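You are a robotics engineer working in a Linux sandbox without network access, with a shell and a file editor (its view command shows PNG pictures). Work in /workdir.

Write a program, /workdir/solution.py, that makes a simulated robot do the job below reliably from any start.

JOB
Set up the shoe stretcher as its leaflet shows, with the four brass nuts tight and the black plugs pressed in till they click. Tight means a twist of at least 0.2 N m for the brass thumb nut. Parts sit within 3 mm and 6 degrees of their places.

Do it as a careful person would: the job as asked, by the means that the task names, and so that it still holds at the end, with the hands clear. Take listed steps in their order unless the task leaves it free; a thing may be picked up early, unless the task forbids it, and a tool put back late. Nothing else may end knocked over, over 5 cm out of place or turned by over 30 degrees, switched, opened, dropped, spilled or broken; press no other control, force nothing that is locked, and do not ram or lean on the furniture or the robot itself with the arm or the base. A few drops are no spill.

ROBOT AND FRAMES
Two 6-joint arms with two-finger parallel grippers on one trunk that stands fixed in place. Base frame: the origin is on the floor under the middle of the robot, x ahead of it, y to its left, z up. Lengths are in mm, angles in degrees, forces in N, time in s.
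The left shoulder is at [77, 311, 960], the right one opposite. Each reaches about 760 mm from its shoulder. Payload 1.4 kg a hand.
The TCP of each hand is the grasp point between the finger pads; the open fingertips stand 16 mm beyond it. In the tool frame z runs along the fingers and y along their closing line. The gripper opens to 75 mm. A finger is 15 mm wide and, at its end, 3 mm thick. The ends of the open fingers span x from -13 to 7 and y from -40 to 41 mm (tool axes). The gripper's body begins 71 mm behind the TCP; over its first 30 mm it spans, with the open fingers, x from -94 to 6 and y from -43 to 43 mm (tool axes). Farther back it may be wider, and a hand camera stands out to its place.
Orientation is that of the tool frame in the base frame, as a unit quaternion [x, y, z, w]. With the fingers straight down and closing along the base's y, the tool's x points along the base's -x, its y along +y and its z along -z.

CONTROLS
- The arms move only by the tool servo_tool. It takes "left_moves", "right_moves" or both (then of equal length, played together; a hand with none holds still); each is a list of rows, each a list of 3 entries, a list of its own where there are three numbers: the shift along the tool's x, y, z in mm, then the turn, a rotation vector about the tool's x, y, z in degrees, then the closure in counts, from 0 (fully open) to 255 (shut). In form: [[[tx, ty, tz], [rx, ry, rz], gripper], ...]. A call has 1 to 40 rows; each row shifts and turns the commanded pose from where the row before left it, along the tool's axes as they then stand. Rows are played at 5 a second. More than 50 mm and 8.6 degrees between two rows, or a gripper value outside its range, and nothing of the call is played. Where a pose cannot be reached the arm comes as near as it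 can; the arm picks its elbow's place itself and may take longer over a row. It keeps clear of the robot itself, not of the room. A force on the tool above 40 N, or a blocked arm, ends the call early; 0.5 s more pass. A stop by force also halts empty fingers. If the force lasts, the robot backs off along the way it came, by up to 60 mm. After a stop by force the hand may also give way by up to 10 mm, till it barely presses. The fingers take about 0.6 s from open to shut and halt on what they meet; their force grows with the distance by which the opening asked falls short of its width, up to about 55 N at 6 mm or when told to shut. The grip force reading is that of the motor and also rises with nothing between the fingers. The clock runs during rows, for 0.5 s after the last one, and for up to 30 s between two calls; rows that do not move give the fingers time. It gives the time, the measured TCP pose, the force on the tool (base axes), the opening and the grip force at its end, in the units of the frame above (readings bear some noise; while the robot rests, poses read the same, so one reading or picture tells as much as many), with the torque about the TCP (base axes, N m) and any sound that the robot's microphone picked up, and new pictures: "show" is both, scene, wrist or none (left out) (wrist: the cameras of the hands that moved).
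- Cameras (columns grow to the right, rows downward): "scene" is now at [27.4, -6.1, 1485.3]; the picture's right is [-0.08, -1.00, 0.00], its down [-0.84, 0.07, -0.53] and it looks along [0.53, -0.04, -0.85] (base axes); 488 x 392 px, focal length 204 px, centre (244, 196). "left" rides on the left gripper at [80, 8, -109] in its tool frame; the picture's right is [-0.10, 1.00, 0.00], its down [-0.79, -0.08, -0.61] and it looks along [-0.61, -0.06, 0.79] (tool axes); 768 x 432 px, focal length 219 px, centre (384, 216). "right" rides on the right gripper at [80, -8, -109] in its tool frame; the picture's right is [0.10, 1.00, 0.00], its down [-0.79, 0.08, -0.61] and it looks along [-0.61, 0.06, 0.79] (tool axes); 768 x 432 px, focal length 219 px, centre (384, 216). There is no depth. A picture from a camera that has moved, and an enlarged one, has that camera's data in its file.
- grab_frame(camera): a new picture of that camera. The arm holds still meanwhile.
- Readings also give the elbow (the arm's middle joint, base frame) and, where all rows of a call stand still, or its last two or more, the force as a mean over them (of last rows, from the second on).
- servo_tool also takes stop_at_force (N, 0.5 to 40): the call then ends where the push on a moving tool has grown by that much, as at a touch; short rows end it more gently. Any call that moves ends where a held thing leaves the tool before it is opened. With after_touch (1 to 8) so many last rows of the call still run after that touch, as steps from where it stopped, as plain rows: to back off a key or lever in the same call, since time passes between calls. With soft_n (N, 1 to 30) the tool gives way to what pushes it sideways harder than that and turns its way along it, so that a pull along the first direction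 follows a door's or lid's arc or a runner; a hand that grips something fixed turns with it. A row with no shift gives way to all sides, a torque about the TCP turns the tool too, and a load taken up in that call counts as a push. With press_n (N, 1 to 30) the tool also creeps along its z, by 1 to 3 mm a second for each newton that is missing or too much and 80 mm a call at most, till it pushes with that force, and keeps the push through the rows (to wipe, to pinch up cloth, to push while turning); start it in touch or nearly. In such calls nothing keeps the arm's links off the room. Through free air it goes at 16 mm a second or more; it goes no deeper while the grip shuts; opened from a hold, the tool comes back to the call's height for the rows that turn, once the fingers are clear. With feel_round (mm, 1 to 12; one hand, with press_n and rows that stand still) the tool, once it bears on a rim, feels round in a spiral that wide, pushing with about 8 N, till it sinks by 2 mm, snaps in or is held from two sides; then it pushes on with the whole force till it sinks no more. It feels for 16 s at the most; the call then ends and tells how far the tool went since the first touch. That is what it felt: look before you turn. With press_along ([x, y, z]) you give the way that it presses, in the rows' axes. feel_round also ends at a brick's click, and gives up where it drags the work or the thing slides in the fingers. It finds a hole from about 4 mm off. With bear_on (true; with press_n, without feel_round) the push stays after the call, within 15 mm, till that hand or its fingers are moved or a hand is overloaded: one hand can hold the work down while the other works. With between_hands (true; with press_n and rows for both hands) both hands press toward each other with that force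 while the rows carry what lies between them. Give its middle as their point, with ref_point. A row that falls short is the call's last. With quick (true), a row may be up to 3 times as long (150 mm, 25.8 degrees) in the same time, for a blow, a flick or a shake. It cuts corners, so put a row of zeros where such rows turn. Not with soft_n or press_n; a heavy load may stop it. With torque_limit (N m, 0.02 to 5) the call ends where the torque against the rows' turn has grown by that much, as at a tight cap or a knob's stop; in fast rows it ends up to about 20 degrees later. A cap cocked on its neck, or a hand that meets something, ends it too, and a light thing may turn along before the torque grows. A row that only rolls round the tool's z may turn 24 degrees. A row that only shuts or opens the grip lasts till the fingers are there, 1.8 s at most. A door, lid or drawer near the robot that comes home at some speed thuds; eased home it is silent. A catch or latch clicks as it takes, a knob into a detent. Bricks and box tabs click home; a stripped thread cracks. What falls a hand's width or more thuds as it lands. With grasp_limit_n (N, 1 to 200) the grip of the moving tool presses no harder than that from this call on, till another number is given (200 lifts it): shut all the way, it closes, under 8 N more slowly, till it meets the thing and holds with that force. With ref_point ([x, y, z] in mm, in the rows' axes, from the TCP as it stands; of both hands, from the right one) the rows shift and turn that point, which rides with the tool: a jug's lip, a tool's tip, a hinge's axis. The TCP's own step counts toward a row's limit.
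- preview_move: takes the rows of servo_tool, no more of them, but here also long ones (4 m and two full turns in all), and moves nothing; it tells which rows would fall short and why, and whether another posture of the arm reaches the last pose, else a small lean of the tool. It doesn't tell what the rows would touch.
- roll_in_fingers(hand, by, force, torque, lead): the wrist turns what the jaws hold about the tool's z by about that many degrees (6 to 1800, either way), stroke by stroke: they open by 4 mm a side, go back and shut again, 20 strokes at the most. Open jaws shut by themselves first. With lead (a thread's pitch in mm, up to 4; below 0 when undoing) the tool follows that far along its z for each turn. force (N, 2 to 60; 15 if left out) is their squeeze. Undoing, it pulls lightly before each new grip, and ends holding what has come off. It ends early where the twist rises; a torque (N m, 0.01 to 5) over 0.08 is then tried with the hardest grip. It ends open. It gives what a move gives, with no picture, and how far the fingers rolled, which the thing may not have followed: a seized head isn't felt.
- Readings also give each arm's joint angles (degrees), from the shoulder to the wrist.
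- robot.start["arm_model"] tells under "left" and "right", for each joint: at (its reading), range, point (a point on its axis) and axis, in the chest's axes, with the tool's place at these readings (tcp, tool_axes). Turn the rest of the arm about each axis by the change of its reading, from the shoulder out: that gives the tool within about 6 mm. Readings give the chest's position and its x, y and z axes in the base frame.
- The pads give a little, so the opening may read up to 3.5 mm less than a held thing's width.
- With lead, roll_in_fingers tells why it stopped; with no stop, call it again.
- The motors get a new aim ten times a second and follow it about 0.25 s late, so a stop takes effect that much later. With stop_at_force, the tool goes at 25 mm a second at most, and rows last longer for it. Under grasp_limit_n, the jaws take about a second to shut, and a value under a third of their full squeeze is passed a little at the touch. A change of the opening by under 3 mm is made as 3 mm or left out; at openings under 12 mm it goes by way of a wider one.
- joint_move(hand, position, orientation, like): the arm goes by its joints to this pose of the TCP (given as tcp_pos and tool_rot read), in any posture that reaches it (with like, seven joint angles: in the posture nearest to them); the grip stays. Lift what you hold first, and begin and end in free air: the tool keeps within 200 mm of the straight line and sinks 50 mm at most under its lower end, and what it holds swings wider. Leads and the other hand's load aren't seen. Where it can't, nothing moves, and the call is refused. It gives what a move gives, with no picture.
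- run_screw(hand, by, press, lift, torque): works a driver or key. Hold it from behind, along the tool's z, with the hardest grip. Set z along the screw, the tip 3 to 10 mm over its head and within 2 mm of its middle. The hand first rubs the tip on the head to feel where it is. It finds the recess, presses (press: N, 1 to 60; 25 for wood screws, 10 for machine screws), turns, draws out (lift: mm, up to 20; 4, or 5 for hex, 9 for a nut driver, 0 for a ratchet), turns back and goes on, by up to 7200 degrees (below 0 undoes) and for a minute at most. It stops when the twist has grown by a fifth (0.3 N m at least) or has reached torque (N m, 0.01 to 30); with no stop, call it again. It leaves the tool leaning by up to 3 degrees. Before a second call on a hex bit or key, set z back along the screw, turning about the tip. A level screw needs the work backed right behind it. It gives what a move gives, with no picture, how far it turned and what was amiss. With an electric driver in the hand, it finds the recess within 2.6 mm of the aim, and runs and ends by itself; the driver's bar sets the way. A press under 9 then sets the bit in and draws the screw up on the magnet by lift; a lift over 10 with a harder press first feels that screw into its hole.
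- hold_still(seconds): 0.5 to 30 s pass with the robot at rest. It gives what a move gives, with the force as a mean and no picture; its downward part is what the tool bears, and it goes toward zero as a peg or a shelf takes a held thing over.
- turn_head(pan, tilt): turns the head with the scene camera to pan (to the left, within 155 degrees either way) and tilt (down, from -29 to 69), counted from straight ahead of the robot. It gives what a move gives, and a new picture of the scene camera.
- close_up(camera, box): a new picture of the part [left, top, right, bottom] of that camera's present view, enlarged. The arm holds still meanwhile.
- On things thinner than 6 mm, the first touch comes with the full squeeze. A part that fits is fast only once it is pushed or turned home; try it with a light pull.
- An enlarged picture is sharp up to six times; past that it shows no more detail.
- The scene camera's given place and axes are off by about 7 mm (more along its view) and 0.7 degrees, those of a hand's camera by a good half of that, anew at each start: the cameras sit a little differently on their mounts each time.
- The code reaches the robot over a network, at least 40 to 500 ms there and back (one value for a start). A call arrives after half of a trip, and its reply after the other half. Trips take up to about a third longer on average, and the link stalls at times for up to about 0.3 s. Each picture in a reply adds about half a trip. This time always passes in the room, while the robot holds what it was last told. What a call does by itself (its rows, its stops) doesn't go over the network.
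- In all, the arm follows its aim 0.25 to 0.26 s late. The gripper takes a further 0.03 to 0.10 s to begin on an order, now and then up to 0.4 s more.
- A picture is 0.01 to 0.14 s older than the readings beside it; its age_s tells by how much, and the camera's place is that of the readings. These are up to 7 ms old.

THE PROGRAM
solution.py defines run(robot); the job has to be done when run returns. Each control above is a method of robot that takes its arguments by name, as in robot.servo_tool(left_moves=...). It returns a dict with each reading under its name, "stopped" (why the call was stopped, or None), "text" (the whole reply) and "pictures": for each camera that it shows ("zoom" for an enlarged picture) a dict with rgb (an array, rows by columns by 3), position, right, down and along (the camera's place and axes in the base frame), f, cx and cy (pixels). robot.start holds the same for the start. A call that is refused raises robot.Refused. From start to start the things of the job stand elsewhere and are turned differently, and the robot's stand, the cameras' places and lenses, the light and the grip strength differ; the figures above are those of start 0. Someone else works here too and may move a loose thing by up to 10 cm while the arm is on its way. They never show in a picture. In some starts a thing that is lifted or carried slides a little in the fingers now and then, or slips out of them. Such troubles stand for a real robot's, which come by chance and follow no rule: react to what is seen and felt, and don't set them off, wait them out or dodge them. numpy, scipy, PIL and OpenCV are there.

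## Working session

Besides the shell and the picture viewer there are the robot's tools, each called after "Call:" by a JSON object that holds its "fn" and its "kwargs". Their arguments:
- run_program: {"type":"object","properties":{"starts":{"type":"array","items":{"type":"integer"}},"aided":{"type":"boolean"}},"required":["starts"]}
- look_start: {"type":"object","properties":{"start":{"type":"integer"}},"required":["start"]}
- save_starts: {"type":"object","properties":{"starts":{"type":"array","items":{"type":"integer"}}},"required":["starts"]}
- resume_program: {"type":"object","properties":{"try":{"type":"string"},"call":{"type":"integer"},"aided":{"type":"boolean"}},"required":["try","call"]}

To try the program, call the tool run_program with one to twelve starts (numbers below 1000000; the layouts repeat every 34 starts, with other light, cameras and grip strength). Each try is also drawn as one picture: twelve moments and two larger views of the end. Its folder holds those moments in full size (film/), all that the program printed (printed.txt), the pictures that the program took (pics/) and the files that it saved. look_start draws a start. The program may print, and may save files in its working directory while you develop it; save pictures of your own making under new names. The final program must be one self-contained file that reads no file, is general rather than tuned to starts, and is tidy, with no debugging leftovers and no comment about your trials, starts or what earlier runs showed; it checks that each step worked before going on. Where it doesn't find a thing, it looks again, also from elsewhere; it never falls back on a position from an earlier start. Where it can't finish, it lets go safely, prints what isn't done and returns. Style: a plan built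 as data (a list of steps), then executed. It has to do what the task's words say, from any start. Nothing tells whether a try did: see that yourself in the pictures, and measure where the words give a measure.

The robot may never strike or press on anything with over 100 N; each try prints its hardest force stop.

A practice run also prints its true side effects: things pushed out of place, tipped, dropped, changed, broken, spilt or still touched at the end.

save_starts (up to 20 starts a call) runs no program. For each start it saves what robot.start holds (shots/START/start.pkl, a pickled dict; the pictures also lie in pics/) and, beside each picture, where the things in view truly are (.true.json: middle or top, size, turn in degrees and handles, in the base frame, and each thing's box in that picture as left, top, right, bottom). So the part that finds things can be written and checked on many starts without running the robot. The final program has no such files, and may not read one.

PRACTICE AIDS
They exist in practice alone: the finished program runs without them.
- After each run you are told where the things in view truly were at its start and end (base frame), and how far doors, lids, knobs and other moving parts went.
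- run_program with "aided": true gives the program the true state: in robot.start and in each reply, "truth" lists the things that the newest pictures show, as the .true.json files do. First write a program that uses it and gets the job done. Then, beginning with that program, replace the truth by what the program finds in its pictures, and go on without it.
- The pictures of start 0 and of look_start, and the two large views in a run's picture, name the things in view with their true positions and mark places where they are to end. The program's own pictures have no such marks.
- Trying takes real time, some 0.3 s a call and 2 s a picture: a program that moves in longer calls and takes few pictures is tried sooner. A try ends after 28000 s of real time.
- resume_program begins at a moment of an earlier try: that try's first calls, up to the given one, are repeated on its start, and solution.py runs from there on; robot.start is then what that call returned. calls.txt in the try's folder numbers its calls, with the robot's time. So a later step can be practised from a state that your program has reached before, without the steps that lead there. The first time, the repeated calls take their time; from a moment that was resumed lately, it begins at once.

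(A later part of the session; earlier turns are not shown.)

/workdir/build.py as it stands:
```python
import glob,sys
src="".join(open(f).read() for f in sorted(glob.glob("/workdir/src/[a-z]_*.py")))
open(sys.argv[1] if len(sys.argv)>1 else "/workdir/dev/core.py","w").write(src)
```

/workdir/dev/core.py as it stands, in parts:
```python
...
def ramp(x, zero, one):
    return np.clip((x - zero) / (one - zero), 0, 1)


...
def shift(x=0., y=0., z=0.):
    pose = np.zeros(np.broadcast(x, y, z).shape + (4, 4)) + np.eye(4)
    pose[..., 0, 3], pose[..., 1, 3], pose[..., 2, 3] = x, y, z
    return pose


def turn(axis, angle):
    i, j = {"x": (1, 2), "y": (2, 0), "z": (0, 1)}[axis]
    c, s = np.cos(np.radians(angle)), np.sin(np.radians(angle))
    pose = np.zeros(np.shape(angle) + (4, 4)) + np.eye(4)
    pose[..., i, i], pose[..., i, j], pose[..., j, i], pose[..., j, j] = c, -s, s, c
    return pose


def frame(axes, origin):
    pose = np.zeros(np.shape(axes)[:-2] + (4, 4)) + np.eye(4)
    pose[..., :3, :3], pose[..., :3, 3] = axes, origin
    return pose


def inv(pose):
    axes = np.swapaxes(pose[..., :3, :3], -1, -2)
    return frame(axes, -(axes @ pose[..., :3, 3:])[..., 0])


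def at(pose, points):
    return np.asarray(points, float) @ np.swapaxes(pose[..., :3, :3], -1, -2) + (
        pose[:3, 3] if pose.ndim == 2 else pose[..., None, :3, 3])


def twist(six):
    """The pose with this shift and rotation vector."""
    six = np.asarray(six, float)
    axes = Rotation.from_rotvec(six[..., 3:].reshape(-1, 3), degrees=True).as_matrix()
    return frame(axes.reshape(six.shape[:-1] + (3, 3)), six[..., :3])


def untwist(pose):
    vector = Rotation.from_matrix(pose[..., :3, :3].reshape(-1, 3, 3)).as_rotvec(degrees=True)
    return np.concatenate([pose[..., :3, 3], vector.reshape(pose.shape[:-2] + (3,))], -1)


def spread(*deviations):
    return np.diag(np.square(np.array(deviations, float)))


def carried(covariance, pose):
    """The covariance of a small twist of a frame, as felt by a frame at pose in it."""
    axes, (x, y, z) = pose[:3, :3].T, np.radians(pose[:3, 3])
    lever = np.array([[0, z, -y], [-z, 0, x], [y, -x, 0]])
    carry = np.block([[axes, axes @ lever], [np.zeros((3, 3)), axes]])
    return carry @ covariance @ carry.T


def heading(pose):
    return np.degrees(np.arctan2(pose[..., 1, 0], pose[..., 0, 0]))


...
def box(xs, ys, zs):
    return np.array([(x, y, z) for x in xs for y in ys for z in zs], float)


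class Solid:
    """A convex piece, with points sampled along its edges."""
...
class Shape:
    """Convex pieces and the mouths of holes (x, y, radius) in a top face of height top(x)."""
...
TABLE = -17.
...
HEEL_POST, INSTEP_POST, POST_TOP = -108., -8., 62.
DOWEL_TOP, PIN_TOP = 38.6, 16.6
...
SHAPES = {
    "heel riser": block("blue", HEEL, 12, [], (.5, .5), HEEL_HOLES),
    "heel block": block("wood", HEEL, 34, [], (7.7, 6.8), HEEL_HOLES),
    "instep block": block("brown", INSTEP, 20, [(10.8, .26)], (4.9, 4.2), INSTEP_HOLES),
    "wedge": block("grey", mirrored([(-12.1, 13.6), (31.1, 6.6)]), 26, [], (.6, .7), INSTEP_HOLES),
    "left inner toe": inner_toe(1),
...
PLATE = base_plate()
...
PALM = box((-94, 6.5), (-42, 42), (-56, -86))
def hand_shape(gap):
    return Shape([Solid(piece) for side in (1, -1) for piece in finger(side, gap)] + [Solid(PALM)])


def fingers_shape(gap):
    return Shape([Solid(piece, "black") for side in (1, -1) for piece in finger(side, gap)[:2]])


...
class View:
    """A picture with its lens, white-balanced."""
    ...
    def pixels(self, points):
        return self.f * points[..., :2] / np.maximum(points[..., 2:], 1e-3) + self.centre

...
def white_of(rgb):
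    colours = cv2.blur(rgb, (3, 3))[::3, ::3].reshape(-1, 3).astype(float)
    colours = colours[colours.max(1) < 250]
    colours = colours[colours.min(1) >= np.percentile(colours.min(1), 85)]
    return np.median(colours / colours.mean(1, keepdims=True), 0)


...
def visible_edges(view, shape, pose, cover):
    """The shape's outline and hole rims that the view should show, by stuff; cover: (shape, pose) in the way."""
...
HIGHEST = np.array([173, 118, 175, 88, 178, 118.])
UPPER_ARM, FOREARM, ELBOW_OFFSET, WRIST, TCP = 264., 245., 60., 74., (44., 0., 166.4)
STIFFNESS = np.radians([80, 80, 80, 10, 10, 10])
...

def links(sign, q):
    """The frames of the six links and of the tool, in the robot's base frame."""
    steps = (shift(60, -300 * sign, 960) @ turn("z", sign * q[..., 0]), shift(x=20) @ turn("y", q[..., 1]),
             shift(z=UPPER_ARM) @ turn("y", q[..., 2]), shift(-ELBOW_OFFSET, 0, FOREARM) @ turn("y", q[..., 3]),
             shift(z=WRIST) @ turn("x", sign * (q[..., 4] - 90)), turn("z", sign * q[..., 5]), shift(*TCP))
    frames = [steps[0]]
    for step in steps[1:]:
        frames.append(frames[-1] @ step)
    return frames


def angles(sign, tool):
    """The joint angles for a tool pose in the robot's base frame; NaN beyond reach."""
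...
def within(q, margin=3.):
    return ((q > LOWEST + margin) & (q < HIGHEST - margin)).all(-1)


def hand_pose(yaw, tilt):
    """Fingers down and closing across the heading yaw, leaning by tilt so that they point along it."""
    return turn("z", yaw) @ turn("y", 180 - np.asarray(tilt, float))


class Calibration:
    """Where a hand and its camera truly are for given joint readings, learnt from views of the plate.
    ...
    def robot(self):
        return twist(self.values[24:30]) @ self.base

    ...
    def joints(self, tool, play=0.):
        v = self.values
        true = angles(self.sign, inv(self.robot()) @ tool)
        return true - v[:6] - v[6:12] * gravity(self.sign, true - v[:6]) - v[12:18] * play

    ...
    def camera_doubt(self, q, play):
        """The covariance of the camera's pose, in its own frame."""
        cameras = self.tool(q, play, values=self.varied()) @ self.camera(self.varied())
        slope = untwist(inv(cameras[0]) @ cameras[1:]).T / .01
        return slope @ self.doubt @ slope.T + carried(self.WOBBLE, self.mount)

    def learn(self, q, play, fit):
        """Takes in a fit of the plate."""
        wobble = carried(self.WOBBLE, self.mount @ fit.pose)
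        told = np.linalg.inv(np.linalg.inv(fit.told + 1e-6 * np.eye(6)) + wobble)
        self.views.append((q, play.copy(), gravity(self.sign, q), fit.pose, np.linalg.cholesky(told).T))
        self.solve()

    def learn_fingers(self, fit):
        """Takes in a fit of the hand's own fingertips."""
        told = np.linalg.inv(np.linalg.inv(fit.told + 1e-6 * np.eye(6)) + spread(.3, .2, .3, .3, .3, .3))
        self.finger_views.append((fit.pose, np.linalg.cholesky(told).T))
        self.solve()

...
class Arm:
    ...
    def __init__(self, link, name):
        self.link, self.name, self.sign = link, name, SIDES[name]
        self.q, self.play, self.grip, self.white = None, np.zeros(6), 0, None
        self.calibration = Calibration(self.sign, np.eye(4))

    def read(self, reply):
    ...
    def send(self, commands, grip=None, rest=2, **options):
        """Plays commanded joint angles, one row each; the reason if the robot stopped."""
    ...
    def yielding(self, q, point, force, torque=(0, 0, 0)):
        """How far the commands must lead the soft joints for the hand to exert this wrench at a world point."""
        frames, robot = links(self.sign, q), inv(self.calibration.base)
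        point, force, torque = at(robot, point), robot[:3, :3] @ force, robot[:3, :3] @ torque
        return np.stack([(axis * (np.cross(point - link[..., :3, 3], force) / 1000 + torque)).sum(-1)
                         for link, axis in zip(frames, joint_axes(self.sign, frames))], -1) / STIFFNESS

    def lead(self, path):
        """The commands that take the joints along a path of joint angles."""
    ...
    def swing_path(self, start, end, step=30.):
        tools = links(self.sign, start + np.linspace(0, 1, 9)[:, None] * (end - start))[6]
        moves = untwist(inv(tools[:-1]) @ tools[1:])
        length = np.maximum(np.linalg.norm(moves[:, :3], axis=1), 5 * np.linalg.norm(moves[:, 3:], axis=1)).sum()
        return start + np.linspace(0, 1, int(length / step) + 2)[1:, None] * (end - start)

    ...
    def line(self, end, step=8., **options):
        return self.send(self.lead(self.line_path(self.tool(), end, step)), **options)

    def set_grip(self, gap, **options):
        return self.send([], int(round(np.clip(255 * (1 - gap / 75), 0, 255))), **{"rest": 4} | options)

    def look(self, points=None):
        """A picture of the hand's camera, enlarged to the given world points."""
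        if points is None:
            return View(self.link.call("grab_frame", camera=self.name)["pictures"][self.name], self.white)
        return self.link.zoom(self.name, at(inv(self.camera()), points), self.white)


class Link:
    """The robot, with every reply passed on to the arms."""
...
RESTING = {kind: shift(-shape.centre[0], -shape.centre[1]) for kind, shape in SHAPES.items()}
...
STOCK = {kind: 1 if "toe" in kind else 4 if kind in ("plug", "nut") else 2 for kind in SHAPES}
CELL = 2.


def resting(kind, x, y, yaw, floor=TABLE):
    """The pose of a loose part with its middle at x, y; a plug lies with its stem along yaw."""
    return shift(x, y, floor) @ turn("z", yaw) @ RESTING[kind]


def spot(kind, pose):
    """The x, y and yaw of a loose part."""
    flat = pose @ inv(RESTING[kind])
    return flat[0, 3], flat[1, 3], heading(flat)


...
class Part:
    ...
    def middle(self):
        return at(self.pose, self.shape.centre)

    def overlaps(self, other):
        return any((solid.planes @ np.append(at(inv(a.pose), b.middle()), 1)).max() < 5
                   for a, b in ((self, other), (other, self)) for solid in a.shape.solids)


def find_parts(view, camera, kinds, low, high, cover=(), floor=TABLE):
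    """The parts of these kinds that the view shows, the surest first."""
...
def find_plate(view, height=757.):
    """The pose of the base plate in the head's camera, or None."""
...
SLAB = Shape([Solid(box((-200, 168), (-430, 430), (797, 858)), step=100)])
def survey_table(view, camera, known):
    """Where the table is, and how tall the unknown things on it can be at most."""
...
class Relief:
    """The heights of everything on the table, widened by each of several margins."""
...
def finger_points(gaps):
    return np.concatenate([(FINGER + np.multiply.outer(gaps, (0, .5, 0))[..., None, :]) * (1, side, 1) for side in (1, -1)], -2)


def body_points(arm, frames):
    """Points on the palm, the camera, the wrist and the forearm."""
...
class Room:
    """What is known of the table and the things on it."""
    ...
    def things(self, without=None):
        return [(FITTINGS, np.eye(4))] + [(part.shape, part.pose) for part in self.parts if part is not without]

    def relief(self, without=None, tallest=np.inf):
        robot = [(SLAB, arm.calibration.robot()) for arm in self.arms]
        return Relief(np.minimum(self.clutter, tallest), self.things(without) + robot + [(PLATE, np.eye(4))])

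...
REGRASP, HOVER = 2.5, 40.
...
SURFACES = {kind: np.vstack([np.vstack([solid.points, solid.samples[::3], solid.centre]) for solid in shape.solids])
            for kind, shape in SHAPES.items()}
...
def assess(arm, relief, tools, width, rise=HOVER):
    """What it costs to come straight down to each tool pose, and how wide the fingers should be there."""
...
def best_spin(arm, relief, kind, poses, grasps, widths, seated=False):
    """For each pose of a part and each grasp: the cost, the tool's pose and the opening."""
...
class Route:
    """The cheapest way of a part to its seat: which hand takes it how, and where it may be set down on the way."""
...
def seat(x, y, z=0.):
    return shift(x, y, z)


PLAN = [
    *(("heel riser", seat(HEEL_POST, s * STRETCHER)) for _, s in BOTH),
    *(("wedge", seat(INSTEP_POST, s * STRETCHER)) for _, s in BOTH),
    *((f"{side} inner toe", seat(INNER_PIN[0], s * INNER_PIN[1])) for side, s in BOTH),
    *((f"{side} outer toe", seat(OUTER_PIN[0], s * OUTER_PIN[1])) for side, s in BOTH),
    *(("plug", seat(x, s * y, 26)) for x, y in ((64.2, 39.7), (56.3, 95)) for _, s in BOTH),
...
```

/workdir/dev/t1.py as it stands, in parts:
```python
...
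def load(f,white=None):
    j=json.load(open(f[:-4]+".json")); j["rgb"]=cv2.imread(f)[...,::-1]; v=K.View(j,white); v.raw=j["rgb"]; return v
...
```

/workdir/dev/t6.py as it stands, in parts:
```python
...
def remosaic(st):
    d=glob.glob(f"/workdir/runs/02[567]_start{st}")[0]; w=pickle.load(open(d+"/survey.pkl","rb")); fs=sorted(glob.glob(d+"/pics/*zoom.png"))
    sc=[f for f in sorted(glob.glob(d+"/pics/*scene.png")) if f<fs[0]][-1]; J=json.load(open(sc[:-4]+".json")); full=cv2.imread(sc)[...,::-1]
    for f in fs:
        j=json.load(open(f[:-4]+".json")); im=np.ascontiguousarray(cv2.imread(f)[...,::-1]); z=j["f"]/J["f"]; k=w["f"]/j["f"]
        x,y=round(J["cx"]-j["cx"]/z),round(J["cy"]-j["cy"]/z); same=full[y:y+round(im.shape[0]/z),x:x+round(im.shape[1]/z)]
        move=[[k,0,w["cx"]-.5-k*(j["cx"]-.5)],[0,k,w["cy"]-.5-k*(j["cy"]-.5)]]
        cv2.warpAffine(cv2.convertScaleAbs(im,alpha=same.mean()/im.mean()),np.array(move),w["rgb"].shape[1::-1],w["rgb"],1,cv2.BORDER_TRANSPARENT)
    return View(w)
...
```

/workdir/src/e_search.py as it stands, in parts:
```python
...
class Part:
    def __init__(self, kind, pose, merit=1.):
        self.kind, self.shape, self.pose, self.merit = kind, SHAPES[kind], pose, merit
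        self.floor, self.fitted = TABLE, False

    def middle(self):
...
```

```bash
cd /workdir && cat >> src/g_plans.py <<'E'


def hand_room(arm, relief, q, gap, held):
    """The margins that the hand, and the points that it holds, keep on their way at these joint angles."""
    frames = arm.calibration.frames(q)
    points = np.concatenate([body_points(arm, frames), at(frames[6], np.vstack([finger_points(gap), held]))], -2)
    return np.where(within(q, 1), relief.room(points, 3, 1), -1)


def plan_way(arm, relief, end, gap, held):
    """Joint angles from where the arm stands to end: straight up, over whatever is between, and straight down."""
    def climb(q):
        tool = arm.calibration.frames(q)[6]
        path = arm.calibration.joints(shift(z=np.arange(0, 170, 10.)) @ tool)
        path += q - path[0] if within(path[0], -5) else 0
        path[0] = q
        room = np.minimum(hand_room(arm, relief, np.nan_to_num(path), gap, held), len(Relief.MARGINS))
        room[1:][np.cumsum(~within(path[1:], 1)) > 0] = -2
        return path[:room.argmax() + 1], max(room.max(), 0)

    (up, first), (down, last) = climb(arm.q), climb(end)
    drawn_in = [np.r_[q[0], PARKED[1:4], q[4:]] for q in (up[-1], down[-1])]
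    lifts = np.arange(0, 60, 2.)[:, None] * (0, -1, 0, 0, 0, 0)
    for spare in (0, 2, 4, 9):
        for corners in ([up[-1], down[-1]], [up[-1], *drawn_in, down[-1]]):
            path = np.vstack([up[-1:], *(arm.swing_path(a, b, 15) for a, b in zip(corners, corners[1:]))])
            way = np.arange(len(path))
            wanted = np.minimum(np.minimum(first + way // 2, last + way[::-1] // 2), len(Relief.MARGINS)) - spare
            clear = np.array([hand_room(arm, relief, q + lifts, gap, held) for q in path]) >= wanted[:, None]
            lift = np.where(clear.any(1), clear.argmax(1), np.inf)
            lift = (lift[:, None] - np.maximum(np.abs(way[:, None] - way) - 1, 0)).max(0)
            if np.isfinite(lift).all() and clear[way, lift.astype(int)].all():
                over = path + lifts[lift.astype(int)]
                return np.vstack([up[1:][::-2][::-1], arm.swing_path(up[-1], over[0]), over[1:][::-2][::-1],
                                  arm.swing_path(over[-1], down[-1]), down[:-1][::2][::-1]])
    raise Trouble("no way for the hand was found")
E
python3 - <<'E'
s=open("/workdir/src/d_arm.py").read()
s=s.replace('''UPPER_ARM, FOREARM''','''PARKED = np.array([-60, -10, 105, 75, 90, 0.])
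UPPER_ARM, FOREARM''',1)
s=s.replace('''def links(sign, q):''','''class Trouble(Exception):
    """Something did not go as planned."""


def links(sign, q):''')
open("/workdir/src/d_arm.py","w").write(s)
E
cat > src/h_job.py <<'E'


# ---------------------------------------------------------------- looking

NOTHING = np.zeros((0, 3))
# Places of the hand over the plate (x, outward, z, inward heading, tilt) from which it is calibrated.
CALIBRATION_VIEWS = ((-120, 90, 170, 20, 15), (-40, 100, 130, 45, 25), (-60, 60, 130, 100, 15), (0, 160, 110, 80, 35),
                     (0, 90, 120, 0, 35), (-90, 40, 110, -40, 20), (-130, 70, 110, 0, -10), (-60, 120, 110, 0, 45))


def note(*words):
    pass


def widths_for(doubt):
    deviation = np.sqrt(doubt[:3, :3].trace() + 4 * doubt[3:, 3:].trace())
    return [width for width in (40, 28, 20, 14, 9, 6, 3) if width < 2.5 * deviation + 3] + [1.5, 1]


class Eyes:
    """Keeps the knowledge of the room and the arms' calibration up to date."""

    def __init__(self, robot):
        self.link = Link(robot)
        self.arms = list(self.link.arms.values())
        for arm in self.arms:
            arm.white = white_of(robot.start["pictures"][arm.name]["rgb"])
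        self.room = None

    def travel(self, arm, q, held=NOTHING, without=None, rest=2):
        """Takes the arm to joint angles q round everything known, with the other arm out of the way."""
        for other in self.arms:
            if other is not arm:
                self.park(other)
        stopped = arm.send(arm.lead(plan_way(arm, self.room.relief(without), q, max(arm.gap, 1.), held)), rest=rest)
        if stopped:
            raise Trouble(stopped)

    def park(self, arm):
        if np.abs(arm.q - PARKED).max() > 6:
            way = plan_way(arm, self.room.relief(), PARKED, max(arm.gap, 1.), NOTHING) if self.room else arm.swing_path(arm.q, PARKED)
            arm.send(arm.lead(way))

    def overview(self):
        for arm in self.arms:
            self.park(arm)
        self.link.call("turn_head", pan=2, tilt=60)
        view = View(self.link.overview(box((175, 830), (-520, 580), (740,))))
        plate = find_plate(view)
        if plate is None:
            raise Trouble("the base plate was not found")
        return view, inv(plate)

    def survey(self):
        view, camera = self.overview()
        plate = view.given @ inv(camera)
        for arm in self.arms:
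            arm.calibration.base = inv(shift(*plate[:2, 3], 757) @ turn("z", heading(plate)))
        self.room = Room(None, None, [], self.arms)
        self.take_in(find_parts(view, camera, SHAPES, *SEARCHED))
        self.room.table, self.room.clutter = survey_table(view, camera, [(PLATE, np.eye(4))] + self.room.things())

    def missing(self):
        return [kind for kind in SHAPES if sum(part.kind == kind for part in self.room.parts) < STOCK[kind]]

    def take_in(self, found):
        """Adds newly found parts, as far as the kit has them."""
        for part in found:
            if part.merit > SURE and part.kind in self.missing() and not any(part.overlaps(known) for known in self.room.parts):
                self.room.parts.append(part)

    def cover(self, arm, without=None):
        """What may stand in the way of the hand camera's view."""
        world = inv(arm.camera())
        return [(hand_shape(arm.gap + 1), inv(arm.calibration.camera())), (SLAB, world @ arm.calibration.robot()),
                *((part.shape, world @ part.pose) for part in self.room.parts if part is not without)]

    def see_plate(self, arm, view):
        calibration, guess = arm.calibration, inv(arm.camera())
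        doubt = carried(calibration.camera_doubt(arm.q, arm.play), guess)
        fit = track(view, PLATE, guess, doubt, self.cover(arm), widths_for(doubt))
        note("plate", fit.share, fit.holes, fit.length, untwist(inv(arm.tool()) @ inv(calibration.camera() @ fit.pose)))
        if fit.share > .5 and fit.length > 150:
            calibration.learn(arm.q, arm.play, fit)
            return True
        return False

    def calibrate(self, arm):
        calibration, good = arm.calibration, 0
        arm.set_grip(75)
        for x, y, z, yaw, tilt in CALIBRATION_VIEWS:
            poses = shift(x - np.arange(0, 200, 20.), -arm.sign * y, z) @ hand_pose(arm.sign * yaw, tilt)
            q = calibration.joints(poses)
            q = q[within(q, 8)]
            q = q[hand_room(arm, self.room.relief(), q, 75., NOTHING) == len(Relief.MARGINS)]
            if len(q):
                self.travel(arm, q[0], rest=4)
                view = arm.look()
                good += self.see_plate(arm, view)
                tool = inv(calibration.camera())
                doubt = carried(calibration.doubt[18:24, 18:24], tool) + spread(.3, .3, .3, .1, .1, .1)
                fit = track(view, fingers_shape(arm.gap), tool, doubt, [(Shape([Solid(PALM)]), tool)], (8, 5, 3, 1.5, 1))
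                if fit.share > .5:
                    calibration.learn_fingers(fit)
        if good < 4:
            raise Trouble(f"the {arm.name} hand's camera could not be calibrated")

    def close_look(self, arm, part, margin):
        return arm.look(at(part.pose, part.shape.centre) + box((-1, 1), (-1, 1), (-.6, .6)) * (.75 * part.shape.radius + margin))

    def see_loose(self, arm, part):
        """Refines a loose part's pose; gives how much higher it looks to this arm than it is, or None if it is not there."""
        view, camera, cover = self.close_look(arm, part, 16), arm.camera(), self.cover(arm, part)
        flat = RESTING[part.kind]
        doubt = carried(spread(6, 6, 2, .4, .4, .01 if part.kind == "nut" else 8), flat)
        fit = track(view, part.shape, inv(camera) @ part.pose, doubt, cover, (12, 8, 5, 3, 1.5, 1, 1))
        pose = camera @ fit.pose
        note("loose", part.kind, fit.share, fit.holes, untwist(flat @ inv(part.pose) @ pose @ inv(flat)))
        if fit.share < .6:
            return None
        part.pose = resting(part.kind, *spot(part.kind, pose), part.floor)
        return (pose @ inv(flat))[2, 3] - part.floor

    def see_held(self, arm, part, grasp):
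        """The tool's pose in the frame of the part that it holds, or None."""
        part.pose = arm.tool() @ inv(grasp)
        view, mount = self.close_look(arm, part, 10), arm.calibration.camera()
        for deviations in ((1.5, .7, 1.5, 1.5, 2.5, 2), (6, 1, 6, 3, 12, 6)):
            doubt = carried(spread(*deviations), inv(grasp))
            fit = track(view, part.shape, inv(grasp @ mount), doubt, self.cover(arm, part)[:1], widths_for(doubt / 9))
            note("held", part.kind, fit.share, fit.holes, untwist(inv(grasp) @ inv(mount @ fit.pose)))
            if fit.share > .65:
                return inv(mount @ fit.pose)
        return None

    def search_near(self, arm, middle, reach):
        for shown in (middle + box((-1, 1), (-1, 1), (0,)) * (reach + 30),):
            view = arm.look(shown)
            hand = self.cover(arm)[:2]
            self.take_in(find_parts(view, arm.camera(), self.missing(), middle[:2] - reach, middle[:2] + reach, hand))

    def search(self):
        """Looks for the parts that are missing: with the head's camera, and then from each hand."""
        view, camera = self.overview()
        self.take_in(find_parts(view, camera, self.missing(), *SEARCHED))
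E
python3 - <<'E'
s=open("/workdir/src/e_search.py").read()
s=s.replace("CELL = 2.\n","CELL, SURE = 2., 1.32\nSEARCHED = (-260, -520), (310, 520)\n")
open("/workdir/src/e_search.py","w").write(s)
E
cat > src/i_hands.py <<'E'


# ---------------------------------------------------------------- handling

DOWN = np.array([0, 0, -1.])


def catches(kind, seat):
    """The heights above its seat at which a part can catch on a pin or on the edge of a hole."""
    if kind == "plug":
        return [9.1]
    if "toe" in kind:
        return [PIN_TOP, PIN_TOP - 6]
    return [top - seat[2, 3] for top in (POST_TOP, 46, DOWEL_TOP)[:1 if kind == "nut" else 3]]


class Hands(Eyes):
    """Picks parts up, sets them down and fits them."""

    def move(self, arm, tool, step=8., rest=2):
        stopped = arm.line(shift(*-arm.bias) @ tool, step, rest=rest)
        if stopped:
            raise Trouble(stopped)

    def sink(self, arm, tool, height, tolerance):
        """Comes straight down to a pose from this height, and again if it misses sideways."""
        for _ in range(5):
            self.move(arm, shift(z=height) @ tool, 12, 1)
            self.move(arm, tool, 6)
            miss = arm.tool()[:3, 3] - tool[:3, 3]
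            note("sink", miss, arm.bias)
            arm.bias += .6 * np.clip(miss, -4, 4)
            if np.linalg.norm(miss) < tolerance:
                break

    def approach(self, part, seat):
        """Brings a hand over the part and looks at it there; gives the route, and the tool's pose to grip it."""
        route, seen = None, None
        for _ in range(4):
            route = Route(self.room, self.room.relief(part), part, seat)
            note("route", part.kind, route.arm.name, route.cost, route.take, route.fit, route.direct, route.firm)
            if not np.isfinite(route.cost):
                raise Trouble(f"no way to grip the {part.kind} was found")
            arm = route.arm
            if seen and seen[0] is arm:
                break
            _, tool, gap = (x[0, 0] for x in best_spin(arm, self.room.relief(part), part.kind, part.pose[None], route.grasp[None], route.width))
            arm.set_grip(75)
            heights = np.arange(HOVER + 90 * ramp(-tool[2, 0], .3, .82), HOVER - 1, -10)
            q = arm.calibration.joints(shift(z=heights) @ tool)
            self.travel(arm, q[within(q, 1)][0], rest=3)
            higher = self.see_loose(arm, part)
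            if higher is None:
                return None
            seen = arm, higher
        _, tool, gap = (x[0, 0] for x in best_spin(arm, self.room.relief(part), part.kind, part.pose[None], route.grasp[None], route.width))
        return route, shift(z=seen[1]) @ tool, gap

    def pick(self, part, seat):
        found = self.approach(part, seat)
        if found is None:
            return None
        route, tool, gap = found
        arm, depth = route.arm, at(part.pose, part.shape.points)[:, 2].max() - at(tool, (0, 0, 16))[2] + 9
        self.travel(arm, arm.calibration.joints(shift(z=HOVER) @ tool), rest=0)
        arm.set_grip(gap, rest=1)
        self.sink(arm, shift(z=depth) @ tool, 18, 2.)
        self.move(arm, tool, 6)
        note("pick", untwist(inv(tool) @ arm.tool()))
        grasp = route.grasp @ twist(untwist(inv(tool) @ arm.tool()) * (1, 0, 1, 0, 1, 0))
        arm.set_grip(0, rest=6)
        note("gripped", arm.gap, route.width)
        if arm.gap < route.width * .6 - 2:
            arm.set_grip(gap)
            self.move(arm, shift(z=HOVER) @ tool)
            return None
        self.move(arm, shift(z=25) @ arm.tool())
        return route, grasp

    def carry(self, arm, part, grasp, tool):
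        self.travel(arm, arm.calibration.joints(tool), at(inv(grasp), SURFACES[part.kind]), part, rest=3)

    def let_go(self, arm, gap):
        arm.set_grip(gap)
        self.move(arm, shift(z=HOVER) @ arm.tool(), 6)

    def shake(self, arm, pose, grasp, strength):
        """Bears down on a held part while rocking it sideways and about its upright axis."""
        phase = np.linspace(0, 4 * np.pi, 33)[1:]
        first = phase <= 2 * np.pi
        sideways = (3.5 + strength) * np.sin(phase)[:, None] * np.where(first[:, None], (1, 0, 0), (0, 1, 0))
        now = arm.tool() @ inv(grasp)
        poses = shift(*now[:3, 3]) @ turn("z", (1 + .8 * strength) * np.sin(1.5 * phase)) @ frame(pose[:3, :3], (0, 0, 0)) @ grasp
        path = arm.calibration.joints(poses)
        commands = arm.lead(path) + np.array([arm.yielding(q, now[:3, 3], force + (3 + strength) * DOWN) for q, force in zip(path, sideways)])
        stopped = arm.send(commands, rest=1)
        if stopped:
            raise Trouble(stopped)

    def thread_on(self, arm, part, grasp, seat, hunt):
        """Lowers a part until it has caught its first pin or hole; hunt keeps what the misses have told."""
        top = catches(part.kind, seat)[0]
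        for _ in range(4):
            aim = shift(*hunt.aim()) @ seat
            self.move(arm, shift(z=top + 16) @ aim @ grasp, 12, 1)
            self.move(arm, shift(z=top - 5.5) @ aim @ grasp, 5)
            miss = (arm.tool() @ inv(grasp))[:3, 3] - aim[:3, 3]
            note("peck", miss - (0, 0, top), hunt.aim(), arm.bias, untwist(inv(aim) @ arm.tool() @ inv(grasp))[3:], arm.force)
            if miss[2] < top - 2.2:
                return True
            hunt.missed(miss[:2] + hunt.aim())
            arm.bias[:2] += .6 * np.clip(miss[:2], -4, 4)
        self.move(arm, shift(z=top + 16) @ aim @ grasp, 12, 3)
        return False

    def work_down(self, arm, part, grasp, seat, pitched):
        """Slides a part that has caught down its pins, shaking it where it sticks; gives the height that is left."""
        def height():
            return (arm.tool() @ inv(grasp))[2, 3] - seat[2, 3]

        levels, stuck = catches(part.kind, seat), 0
        while height() > 1.2 and stuck < 4:
            before = height()
            level = max([level for level in levels if level < before + 2.2] + [3])
            pose = pitched if level > 3 else seat
            if stuck:
                self.shake(arm, pose, grasp, stuck)
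            else:
                self.move(arm, shift(z=level - 5.5) @ pose @ grasp, 5)
            note("down", stuck, level, untwist(inv(seat) @ arm.tool() @ inv(grasp)), arm.force)
            stuck = 0 if height() < level - 2.2 or height() < before - 2.5 and stuck else stuck + 1
        return height()


class Hunt:
    """Where a pin or hole may be, given the places where a part has missed it."""

    PLACES = np.stack(np.meshgrid(*[np.arange(-5, 5.1, .5)] * 2, indexing="ij"), -1)

    def __init__(self):
        self.chance = (1 + (self.PLACES ** 2).sum(-1) / 3) ** -2.5

    def missed(self, place):
        self.chance *= 1 - .8 * ramp(np.linalg.norm(self.PLACES - place, axis=-1), 1.8, .6)

    def aim(self):
        return self.PLACES.reshape(-1, 2)[ndimage.gaussian_filter(self.chance, 2).argmax()]
E
python3 - <<'E'
s=open("/workdir/src/d_arm.py").read()
s=s.replace("        self.calibration = Calibration(self.sign, np.eye(4))\n","        self.calibration, self.bias = Calibration(self.sign, np.eye(4)), np.zeros(3)\n")
open("/workdir/src/d_arm.py","w").write(s)
E
cat > dev/lab.py <<'E'
"""dev harness: overlays, logs, checkpoints"""
import os
os.environ.setdefault("OMP_NUM_THREADS","1"); os.environ.setdefault("OPENBLAS_NUM_THREADS","1")
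import core as K, numpy as np, cv2, pickle, copy, time, traceback
from core import *
np.set_printoptions(precision=1,suppress=True,linewidth=220)
N=[0]; LOG=[]; OV={"on":True}
def note(*w): print(N[0],*[("%.2f"%x if isinstance(x,float) else x) for x in w],flush=True)
K.note=note
_call=K.Link.call
KNOWN=("left_","right_","chest","head","right joints","left joints","text","stopped","pictures","clock")
def call(s,control,**kw):
    r=_call(s,control,**kw); N[0]+=1
    LOG.append({k:v for k,v in r.items() if k!="pictures"}|dict(n=N[0],call=control,kw=kw,cmd={h:a.command.copy() for h,a in s.arms.items()},q={h:a.q for h,a in s.arms.items()}))
    if r.get("stopped"): note("   !",control,r["stopped"])
    x={k:v for k,v in r.items() if not k.startswith(KNOWN)}
    if x: note("   +",x)
    return r
K.Link.call=call
_track=K.track
def track(view,shape,guess,doubt,cover=(),*a,**k):
    f=_track(view,shape,guess,doubt,cover,*a,**k)
    if not OV["on"] or view.size[0]>1000: return f
    if OV.get("view") is not view: OV.update(view=view,im=np.uint8(np.clip(view.rgb[...,::-1]/255,0,1)**.7*255).copy(),n=N[0])
    im=OV["im"]
    for pose,col in ((guess,(0,0,255)),(f.pose,(0,255,0))):
        for u in view.pixels(at(pose,visible_edges(view,shape,pose,cover)[1])).round().astype(int): im[u[1]:u[1]+(2 if col[1] else 1),u[0]:u[0]+(2 if col[1] else 1)]=col
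    os.makedirs("ov",exist_ok=True); cv2.putText(im,str(OV["n"]),(3,16),0,.6,(255,0,255),2); cv2.imwrite(f"ov/{OV['n']:04d}.jpg",im,[1,88]); return f
K.track=track
def save(): pickle.dump(LOG,open("log.pkl","wb"))
def keep(name,job,extra=None):
    r=job.link.robot; job.link.robot=None; os.makedirs("ck",exist_ok=True); pickle.dump((job,extra,N[0]),open(f"ck/{name}.pkl","wb")); job.link.robot=r; print("CHECKPOINT",name,"call",N[0])
def back(path,robot):
    job,extra,N[0]=pickle.load(open("/workdir/runs/"+path+".pkl","rb")); job.link.robot=robot; return job,extra
def txt():
    r=LOG[-1]; print("     TEXT",[l for l in r["text"].split("\n") if l.split(":")[0] not in r])
E
cat > solution.py <<'E'
import sys; sys.path.insert(0,"/workdir/dev")
from lab import *
def run(robot):
  try:
    J=Hands(robot); J.survey(); note(J.missing())
    for a in J.arms: J.calibrate(a)
    keep("cal",J)
    for i,(kind,S) in enumerate(PLAN[:8]):
        for _ in range(3):
            if kind in J.missing(): J.search()
            ps=sorted([p for p in J.room.parts if p.kind==kind and not p.fitted],key=lambda p:-p.pose[1,3]); p=ps[0]
            got=J.pick(p,S)
            if got: break
            J.room.parts.remove(p)
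        r,G=got; a=r.arm
        pitched=S@turn("y",-3.5*("toe" in kind)); top=catches(kind,S)[0]
        J.carry(a,p,G,shift(z=top+20)@pitched@G)
        p.pose=a.tool()@inv(G); J.see_plate(a,a.look()); G=J.see_held(a,p,G); hunt=Hunt()
        for k in range(3):
            if J.thread_on(a,p,G,pitched,hunt): break
        h=J.work_down(a,p,G,S,pitched)
        gap=assess(a,J.room.relief(p),(S@G)[None],a.gap+1)[1][0]; note("left",h,gap)
        J.let_go(a,gap or a.gap+8); p.pose,p.fitted=S,True; J.close_look(a,p,10)
        keep(f"s{i}",J)
  except Exception: traceback.print_exc(file=sys.stdout)
  save()
E
python3 build.py
```

```text
(no output)
```

Call:
{"fn": "run_program", "kwargs": {"starts": [16]}}

```text
start 16: the program ran to its end; ended at 121 s after 51 calls; force stops 0; side effects: none; picture: runs/031_start16/film.png
truly, at the start (base frame, mm): left outer toe half middle [494.0, 294.0, 753.0], turned -90.0 degrees; left inner toe half middle [496.0, 222.0, 753.0], turned -86.0 degrees; spreader wedge middle [447.0, 383.0, 753.0], turned 84.0 degrees; instep block middle [598.0, 413.0, 750.0], turned -41.0 degrees; heel riser middle [357.0, 250.0, 746.0], turned -80.0 degrees; heel block middle [255.0, 223.0, 757.0], turned 77.0 degrees; right outer toe half middle [419.0, -256.0, 753.0], turned -100.0 degrees; right inner toe half middle [513.0, -151.0, 753.0], turned -98.0 degrees; spreader wedge middle [538.0, -294.0, 753.0], turned 67.0 degrees; instep block middle [645.0, -247.0, 750.0], turned 172.0 degrees; heel riser middle [352.0, -147.0, 746.0], turned -61.0 degrees; heel block middle [277.0, -246.0, 757.0], turned 104.0 degrees; pressure plug middle [273.0, 330.0, 749.0], turned 180.0 degrees; pressure plug middle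 [257.0, 104.0, 749.0], turned 61.0 degrees; brass thumb nut middle [459.0, 436.0, 747.0], turned -89.0 degrees; brass thumb nut middle [236.0, 444.0, 747.0], turned -143.0 degrees
truly, at the end (base frame, mm): left outer toe half middle [494.0, 294.0, 753.0], turned -90.0 degrees; left inner toe half middle [496.0, 222.0, 753.0], turned -86.0 degrees; spreader wedge middle [447.0, 383.0, 753.0], turned 84.0 degrees; instep block middle [598.0, 413.0, 750.0], turned -41.0 degrees; heel riser middle [357.0, 250.0, 746.0], turned -80.0 degrees; heel block middle [255.0, 223.0, 757.0], turned 77.0 degrees; right outer toe half middle [419.0, -256.0, 753.0], turned -100.0 degrees; right inner toe half middle [513.0, -151.0, 753.0], turned -98.0 degrees; spreader wedge middle [538.0, -294.0, 753.0], turned 67.0 degrees; instep block middle [645.0, -247.0, 750.0], turned 172.0 degrees; heel riser middle [352.0, -147.0, 746.0], turned -61.0 degrees; heel block middle [277.0, -246.0, 757.0], turned 104.0 degrees; pressure plug middle [273.0, 330.0, 749.0], turned 180.0 degrees; brass thumb nut middle [459.0, 436.0, 747.0], turned -89.0 degrees; brass thumb nut middle [236.0, 444.0, 747.0], turned -143.0 degrees; pressure plug middle [233.0, -324.0, 749.0], turned 101.0 degrees
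5.03 times; it has an f, cx and cy of its own': ''}
7    + {'5.03 times; it has an f, cx and cy of its own': ''}
8    + {'5.03 times; it has an f, cx and cy of its own': ''}
9    + {'5.03 times; it has an f, cx and cy of its own': ''}
10    + {'5.03 times; it has an f, cx and cy of its own': ''}
11    + {'5.03 times; it has an f, cx and cy of its own': ''}
12    + {'5.03 times; it has an f, cx and cy of its own': ''}
13    + {'5.03 times; it has an f, cx and cy of its own': ''}
14    + {'5.03 times; it has an f, cx and cy of its own': ''}
15    + {'5.03 times; it has an f, cx and cy of its own': ''}
16    + {'5.03 times; it has an f, cx and cy of its own': ''}
16 []
19    + {'taken': ''}
19 plate 0.98 0.92 942.41 [ 3.  -5.2  2.4 -1.3 -1.4 -2.3]
21    + {'taken': ''}
21 plate 0.94 0.87 904.49 [-1.8  0.2 -0.7 -0.  -0.4  0.1]
23    + {'taken': ''}
23 plate 0.84 0.71 774.49 [ 0.6 -1.7  1.6 -0.1  0.2  0. ]
25    + {'taken': ''}
25 plate 0.85 0.70 848.92 [-1.  -0.8 -0.2  0.  -0.4 -0.1]
27    + {'taken': ''}
27 plate 0.96 0.90 653.54 [-0.2  0.4 -0.3 -0.  -0.   0.1]
29    + {'taken': ''}
29 plate 0.96 0.84 842.44 [-0.1  0.4  0.4  0.  -0.1 -0.1]
31    + {'taken': ''}
31 plate 0.98 0.91 597.83 [-0.2 -0.4  0.5  0.  -0.1  0. ]
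33    + {'taken': ''}
33 plate 0.83 0.63 616.16 [-0.9  0.9 -1.5  0.   0.   0.1]
37    + {'taken': ''}
37 plate 0.93 0.66 962.54 [  7.3   9.  -10.6  -0.1  -4.   -0.7]
39    + {'taken': ''}
39 plate 0.94 0.69 909.46 [ 1.3 -2.8 -0.2 -0.1 -0.4  0.2]
41    + {'taken': ''}
41 plate 0.92 0.73 863.99 [ 1.8 -0.4  0.3 -0.   0.2  0.2]
43    + {'taken': ''}
43 plate 0.80 0.46 794.46 [ 0.5 -0.2 -0.6 -0.2 -0.2  0.4]
45    + {'taken': ''}
45 plate 0.96 0.80 656.49 [-0.2  0.9 -0.5 -0.1 -0.2  0. ]
47    + {'taken': ''}
47 plate 0.98 0.96 873.41 [-0.7  0.2  0.4 -0.  -0.1  0. ]
49    + {'taken': ''}
49 plate 0.95 0.86 567.99 [ 0.   0.5 -0.3 -0.  -0.1 -0.2]
51    + {'taken': ''}
51 plate 0.79 0.45 606.49 [-0.  -0.9 -0.6  0.1 -0.1  0.1]
Traceback (most recent call last):
  File "solution.py", line 7, in run
    keep("cal",J)
    ~~~~^^^^^^^^^
  File "/workdir/dev/lab.py", line 32, in keep
    r=job.link.robot; job.link.robot=None; os.makedirs("ck",exist_ok=True); pickle.dump((job,extra,N[0]),open(f"ck/{name}.pkl","wb")); job.link.robot=r; print("CHECKPOINT",name,"call",N[0])
                                                                            ~~~~~~~~~~~^^^^^^^^^^^^^^^^^^^^^^^^^^^^^^^^^^^^^^^^^^^^^^
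AttributeError: Can't get local object 'block.<locals>.top'
```

```bash
cd /workdir && python3 - <<'E'
s=open("src/e_search.py").read()
s=s.replace('''        self.kind, self.shape, self.pose, self.merit = kind, SHAPES[kind], pose, merit
        self.floor, self.fitted = TABLE, False
''','''        self.kind, self.pose, self.merit = kind, pose, merit
        self.floor, self.fitted = TABLE, False

    @property
    def shape(self):
        return SHAPES[self.kind]
''')
open("src/e_search.py","w").write(s)
s=open("dev/lab.py").read()
s=s.replace('''for x in w],flush=True)''','''for x in w],file=open("notes.txt","a"))''')
s=s.replace('''if not k.startswith(KNOWN)}''','''if not k.startswith(KNOWN) and not(isinstance(v,str) and v=="" and (k=="taken" or "f, cx" in k))}''')
s=s.replace('''print("CHECKPOINT",name,"call",N[0])''','''note("CHECKPOINT",name)''').replace('print("     TEXT"','note("     TEXT"')
open("dev/lab.py","w").write(s)
E
python3 build.py
```

```text
(no output)
```

Call:
{"fn": "run_program", "kwargs": {"starts": [16]}}

```text
start 16: the program ran to its end; ended at 674 s after 267 calls; force stops 0; side effects: none; picture: runs/032_start16/film.png
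truly, at the start (base frame, mm): left outer toe half middle [494.0, 294.0, 753.0], turned -90.0 degrees; left inner toe half middle [496.0, 222.0, 753.0], turned -86.0 degrees; spreader wedge middle [447.0, 383.0, 753.0], turned 84.0 degrees; instep block middle [598.0, 413.0, 750.0], turned -41.0 degrees; heel riser middle [357.0, 250.0, 746.0], turned -80.0 degrees; heel block middle [255.0, 223.0, 757.0], turned 77.0 degrees; right outer toe half middle [419.0, -256.0, 753.0], turned -100.0 degrees; right inner toe half middle [513.0, -151.0, 753.0], turned -98.0 degrees; spreader wedge middle [538.0, -294.0, 753.0], turned 67.0 degrees; instep block middle [645.0, -247.0, 750.0], turned 172.0 degrees; heel riser middle [352.0, -147.0, 746.0], turned -61.0 degrees; heel block middle [277.0, -246.0, 757.0], turned 104.0 degrees; pressure plug middle [273.0, 330.0, 749.0], turned 180.0 degrees; pressure plug middle [257.0, 104.0, 749.0], turned 61.0 degrees; brass thumb nut middle [459.0, 436.0, 747.0], turned -89.0 degrees; brass thumb nut middle [236.0, 444.0, 747.0], turned -143.0 degrees
truly, at the end (base frame, mm): left outer toe half middle [477.0, 121.0, 771.0], turned -90.0 degrees; left inner toe half middle [480.0, 73.0, 771.0], turned -90.0 degrees; spreader wedge middle [425.0, 96.0, 771.0], turned -91.0 degrees; instep block middle [598.0, 413.0, 750.0], turned -41.0 degrees; heel riser middle [326.0, 96.0, 764.0], turned -92.0 degrees; heel block middle [255.0, 223.0, 757.0], turned 77.0 degrees; right outer toe half middle [478.0, -61.0, 771.0], turned -90.0 degrees; right inner toe half middle [481.0, -13.0, 771.0], turned -90.0 degrees; spreader wedge middle [425.0, -36.0, 771.0], turned -91.0 degrees; instep block middle [645.0, -247.0, 750.0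], turned 172.0 degrees; heel riser middle [326.0, -36.0, 764.0], turned -90.0 degrees; heel block middle [277.0, -246.0, 757.0], turned 104.0 degrees; pressure plug middle [273.0, 330.0, 749.0], turned 180.0 degrees; brass thumb nut middle [459.0, 436.0, 747.0], turned -89.0 degrees; brass thumb nut middle [236.0, 444.0, 747.0], turned -143.0 degrees; pressure plug middle [233.0, -324.0, 749.0], turned 101.0 degrees
```

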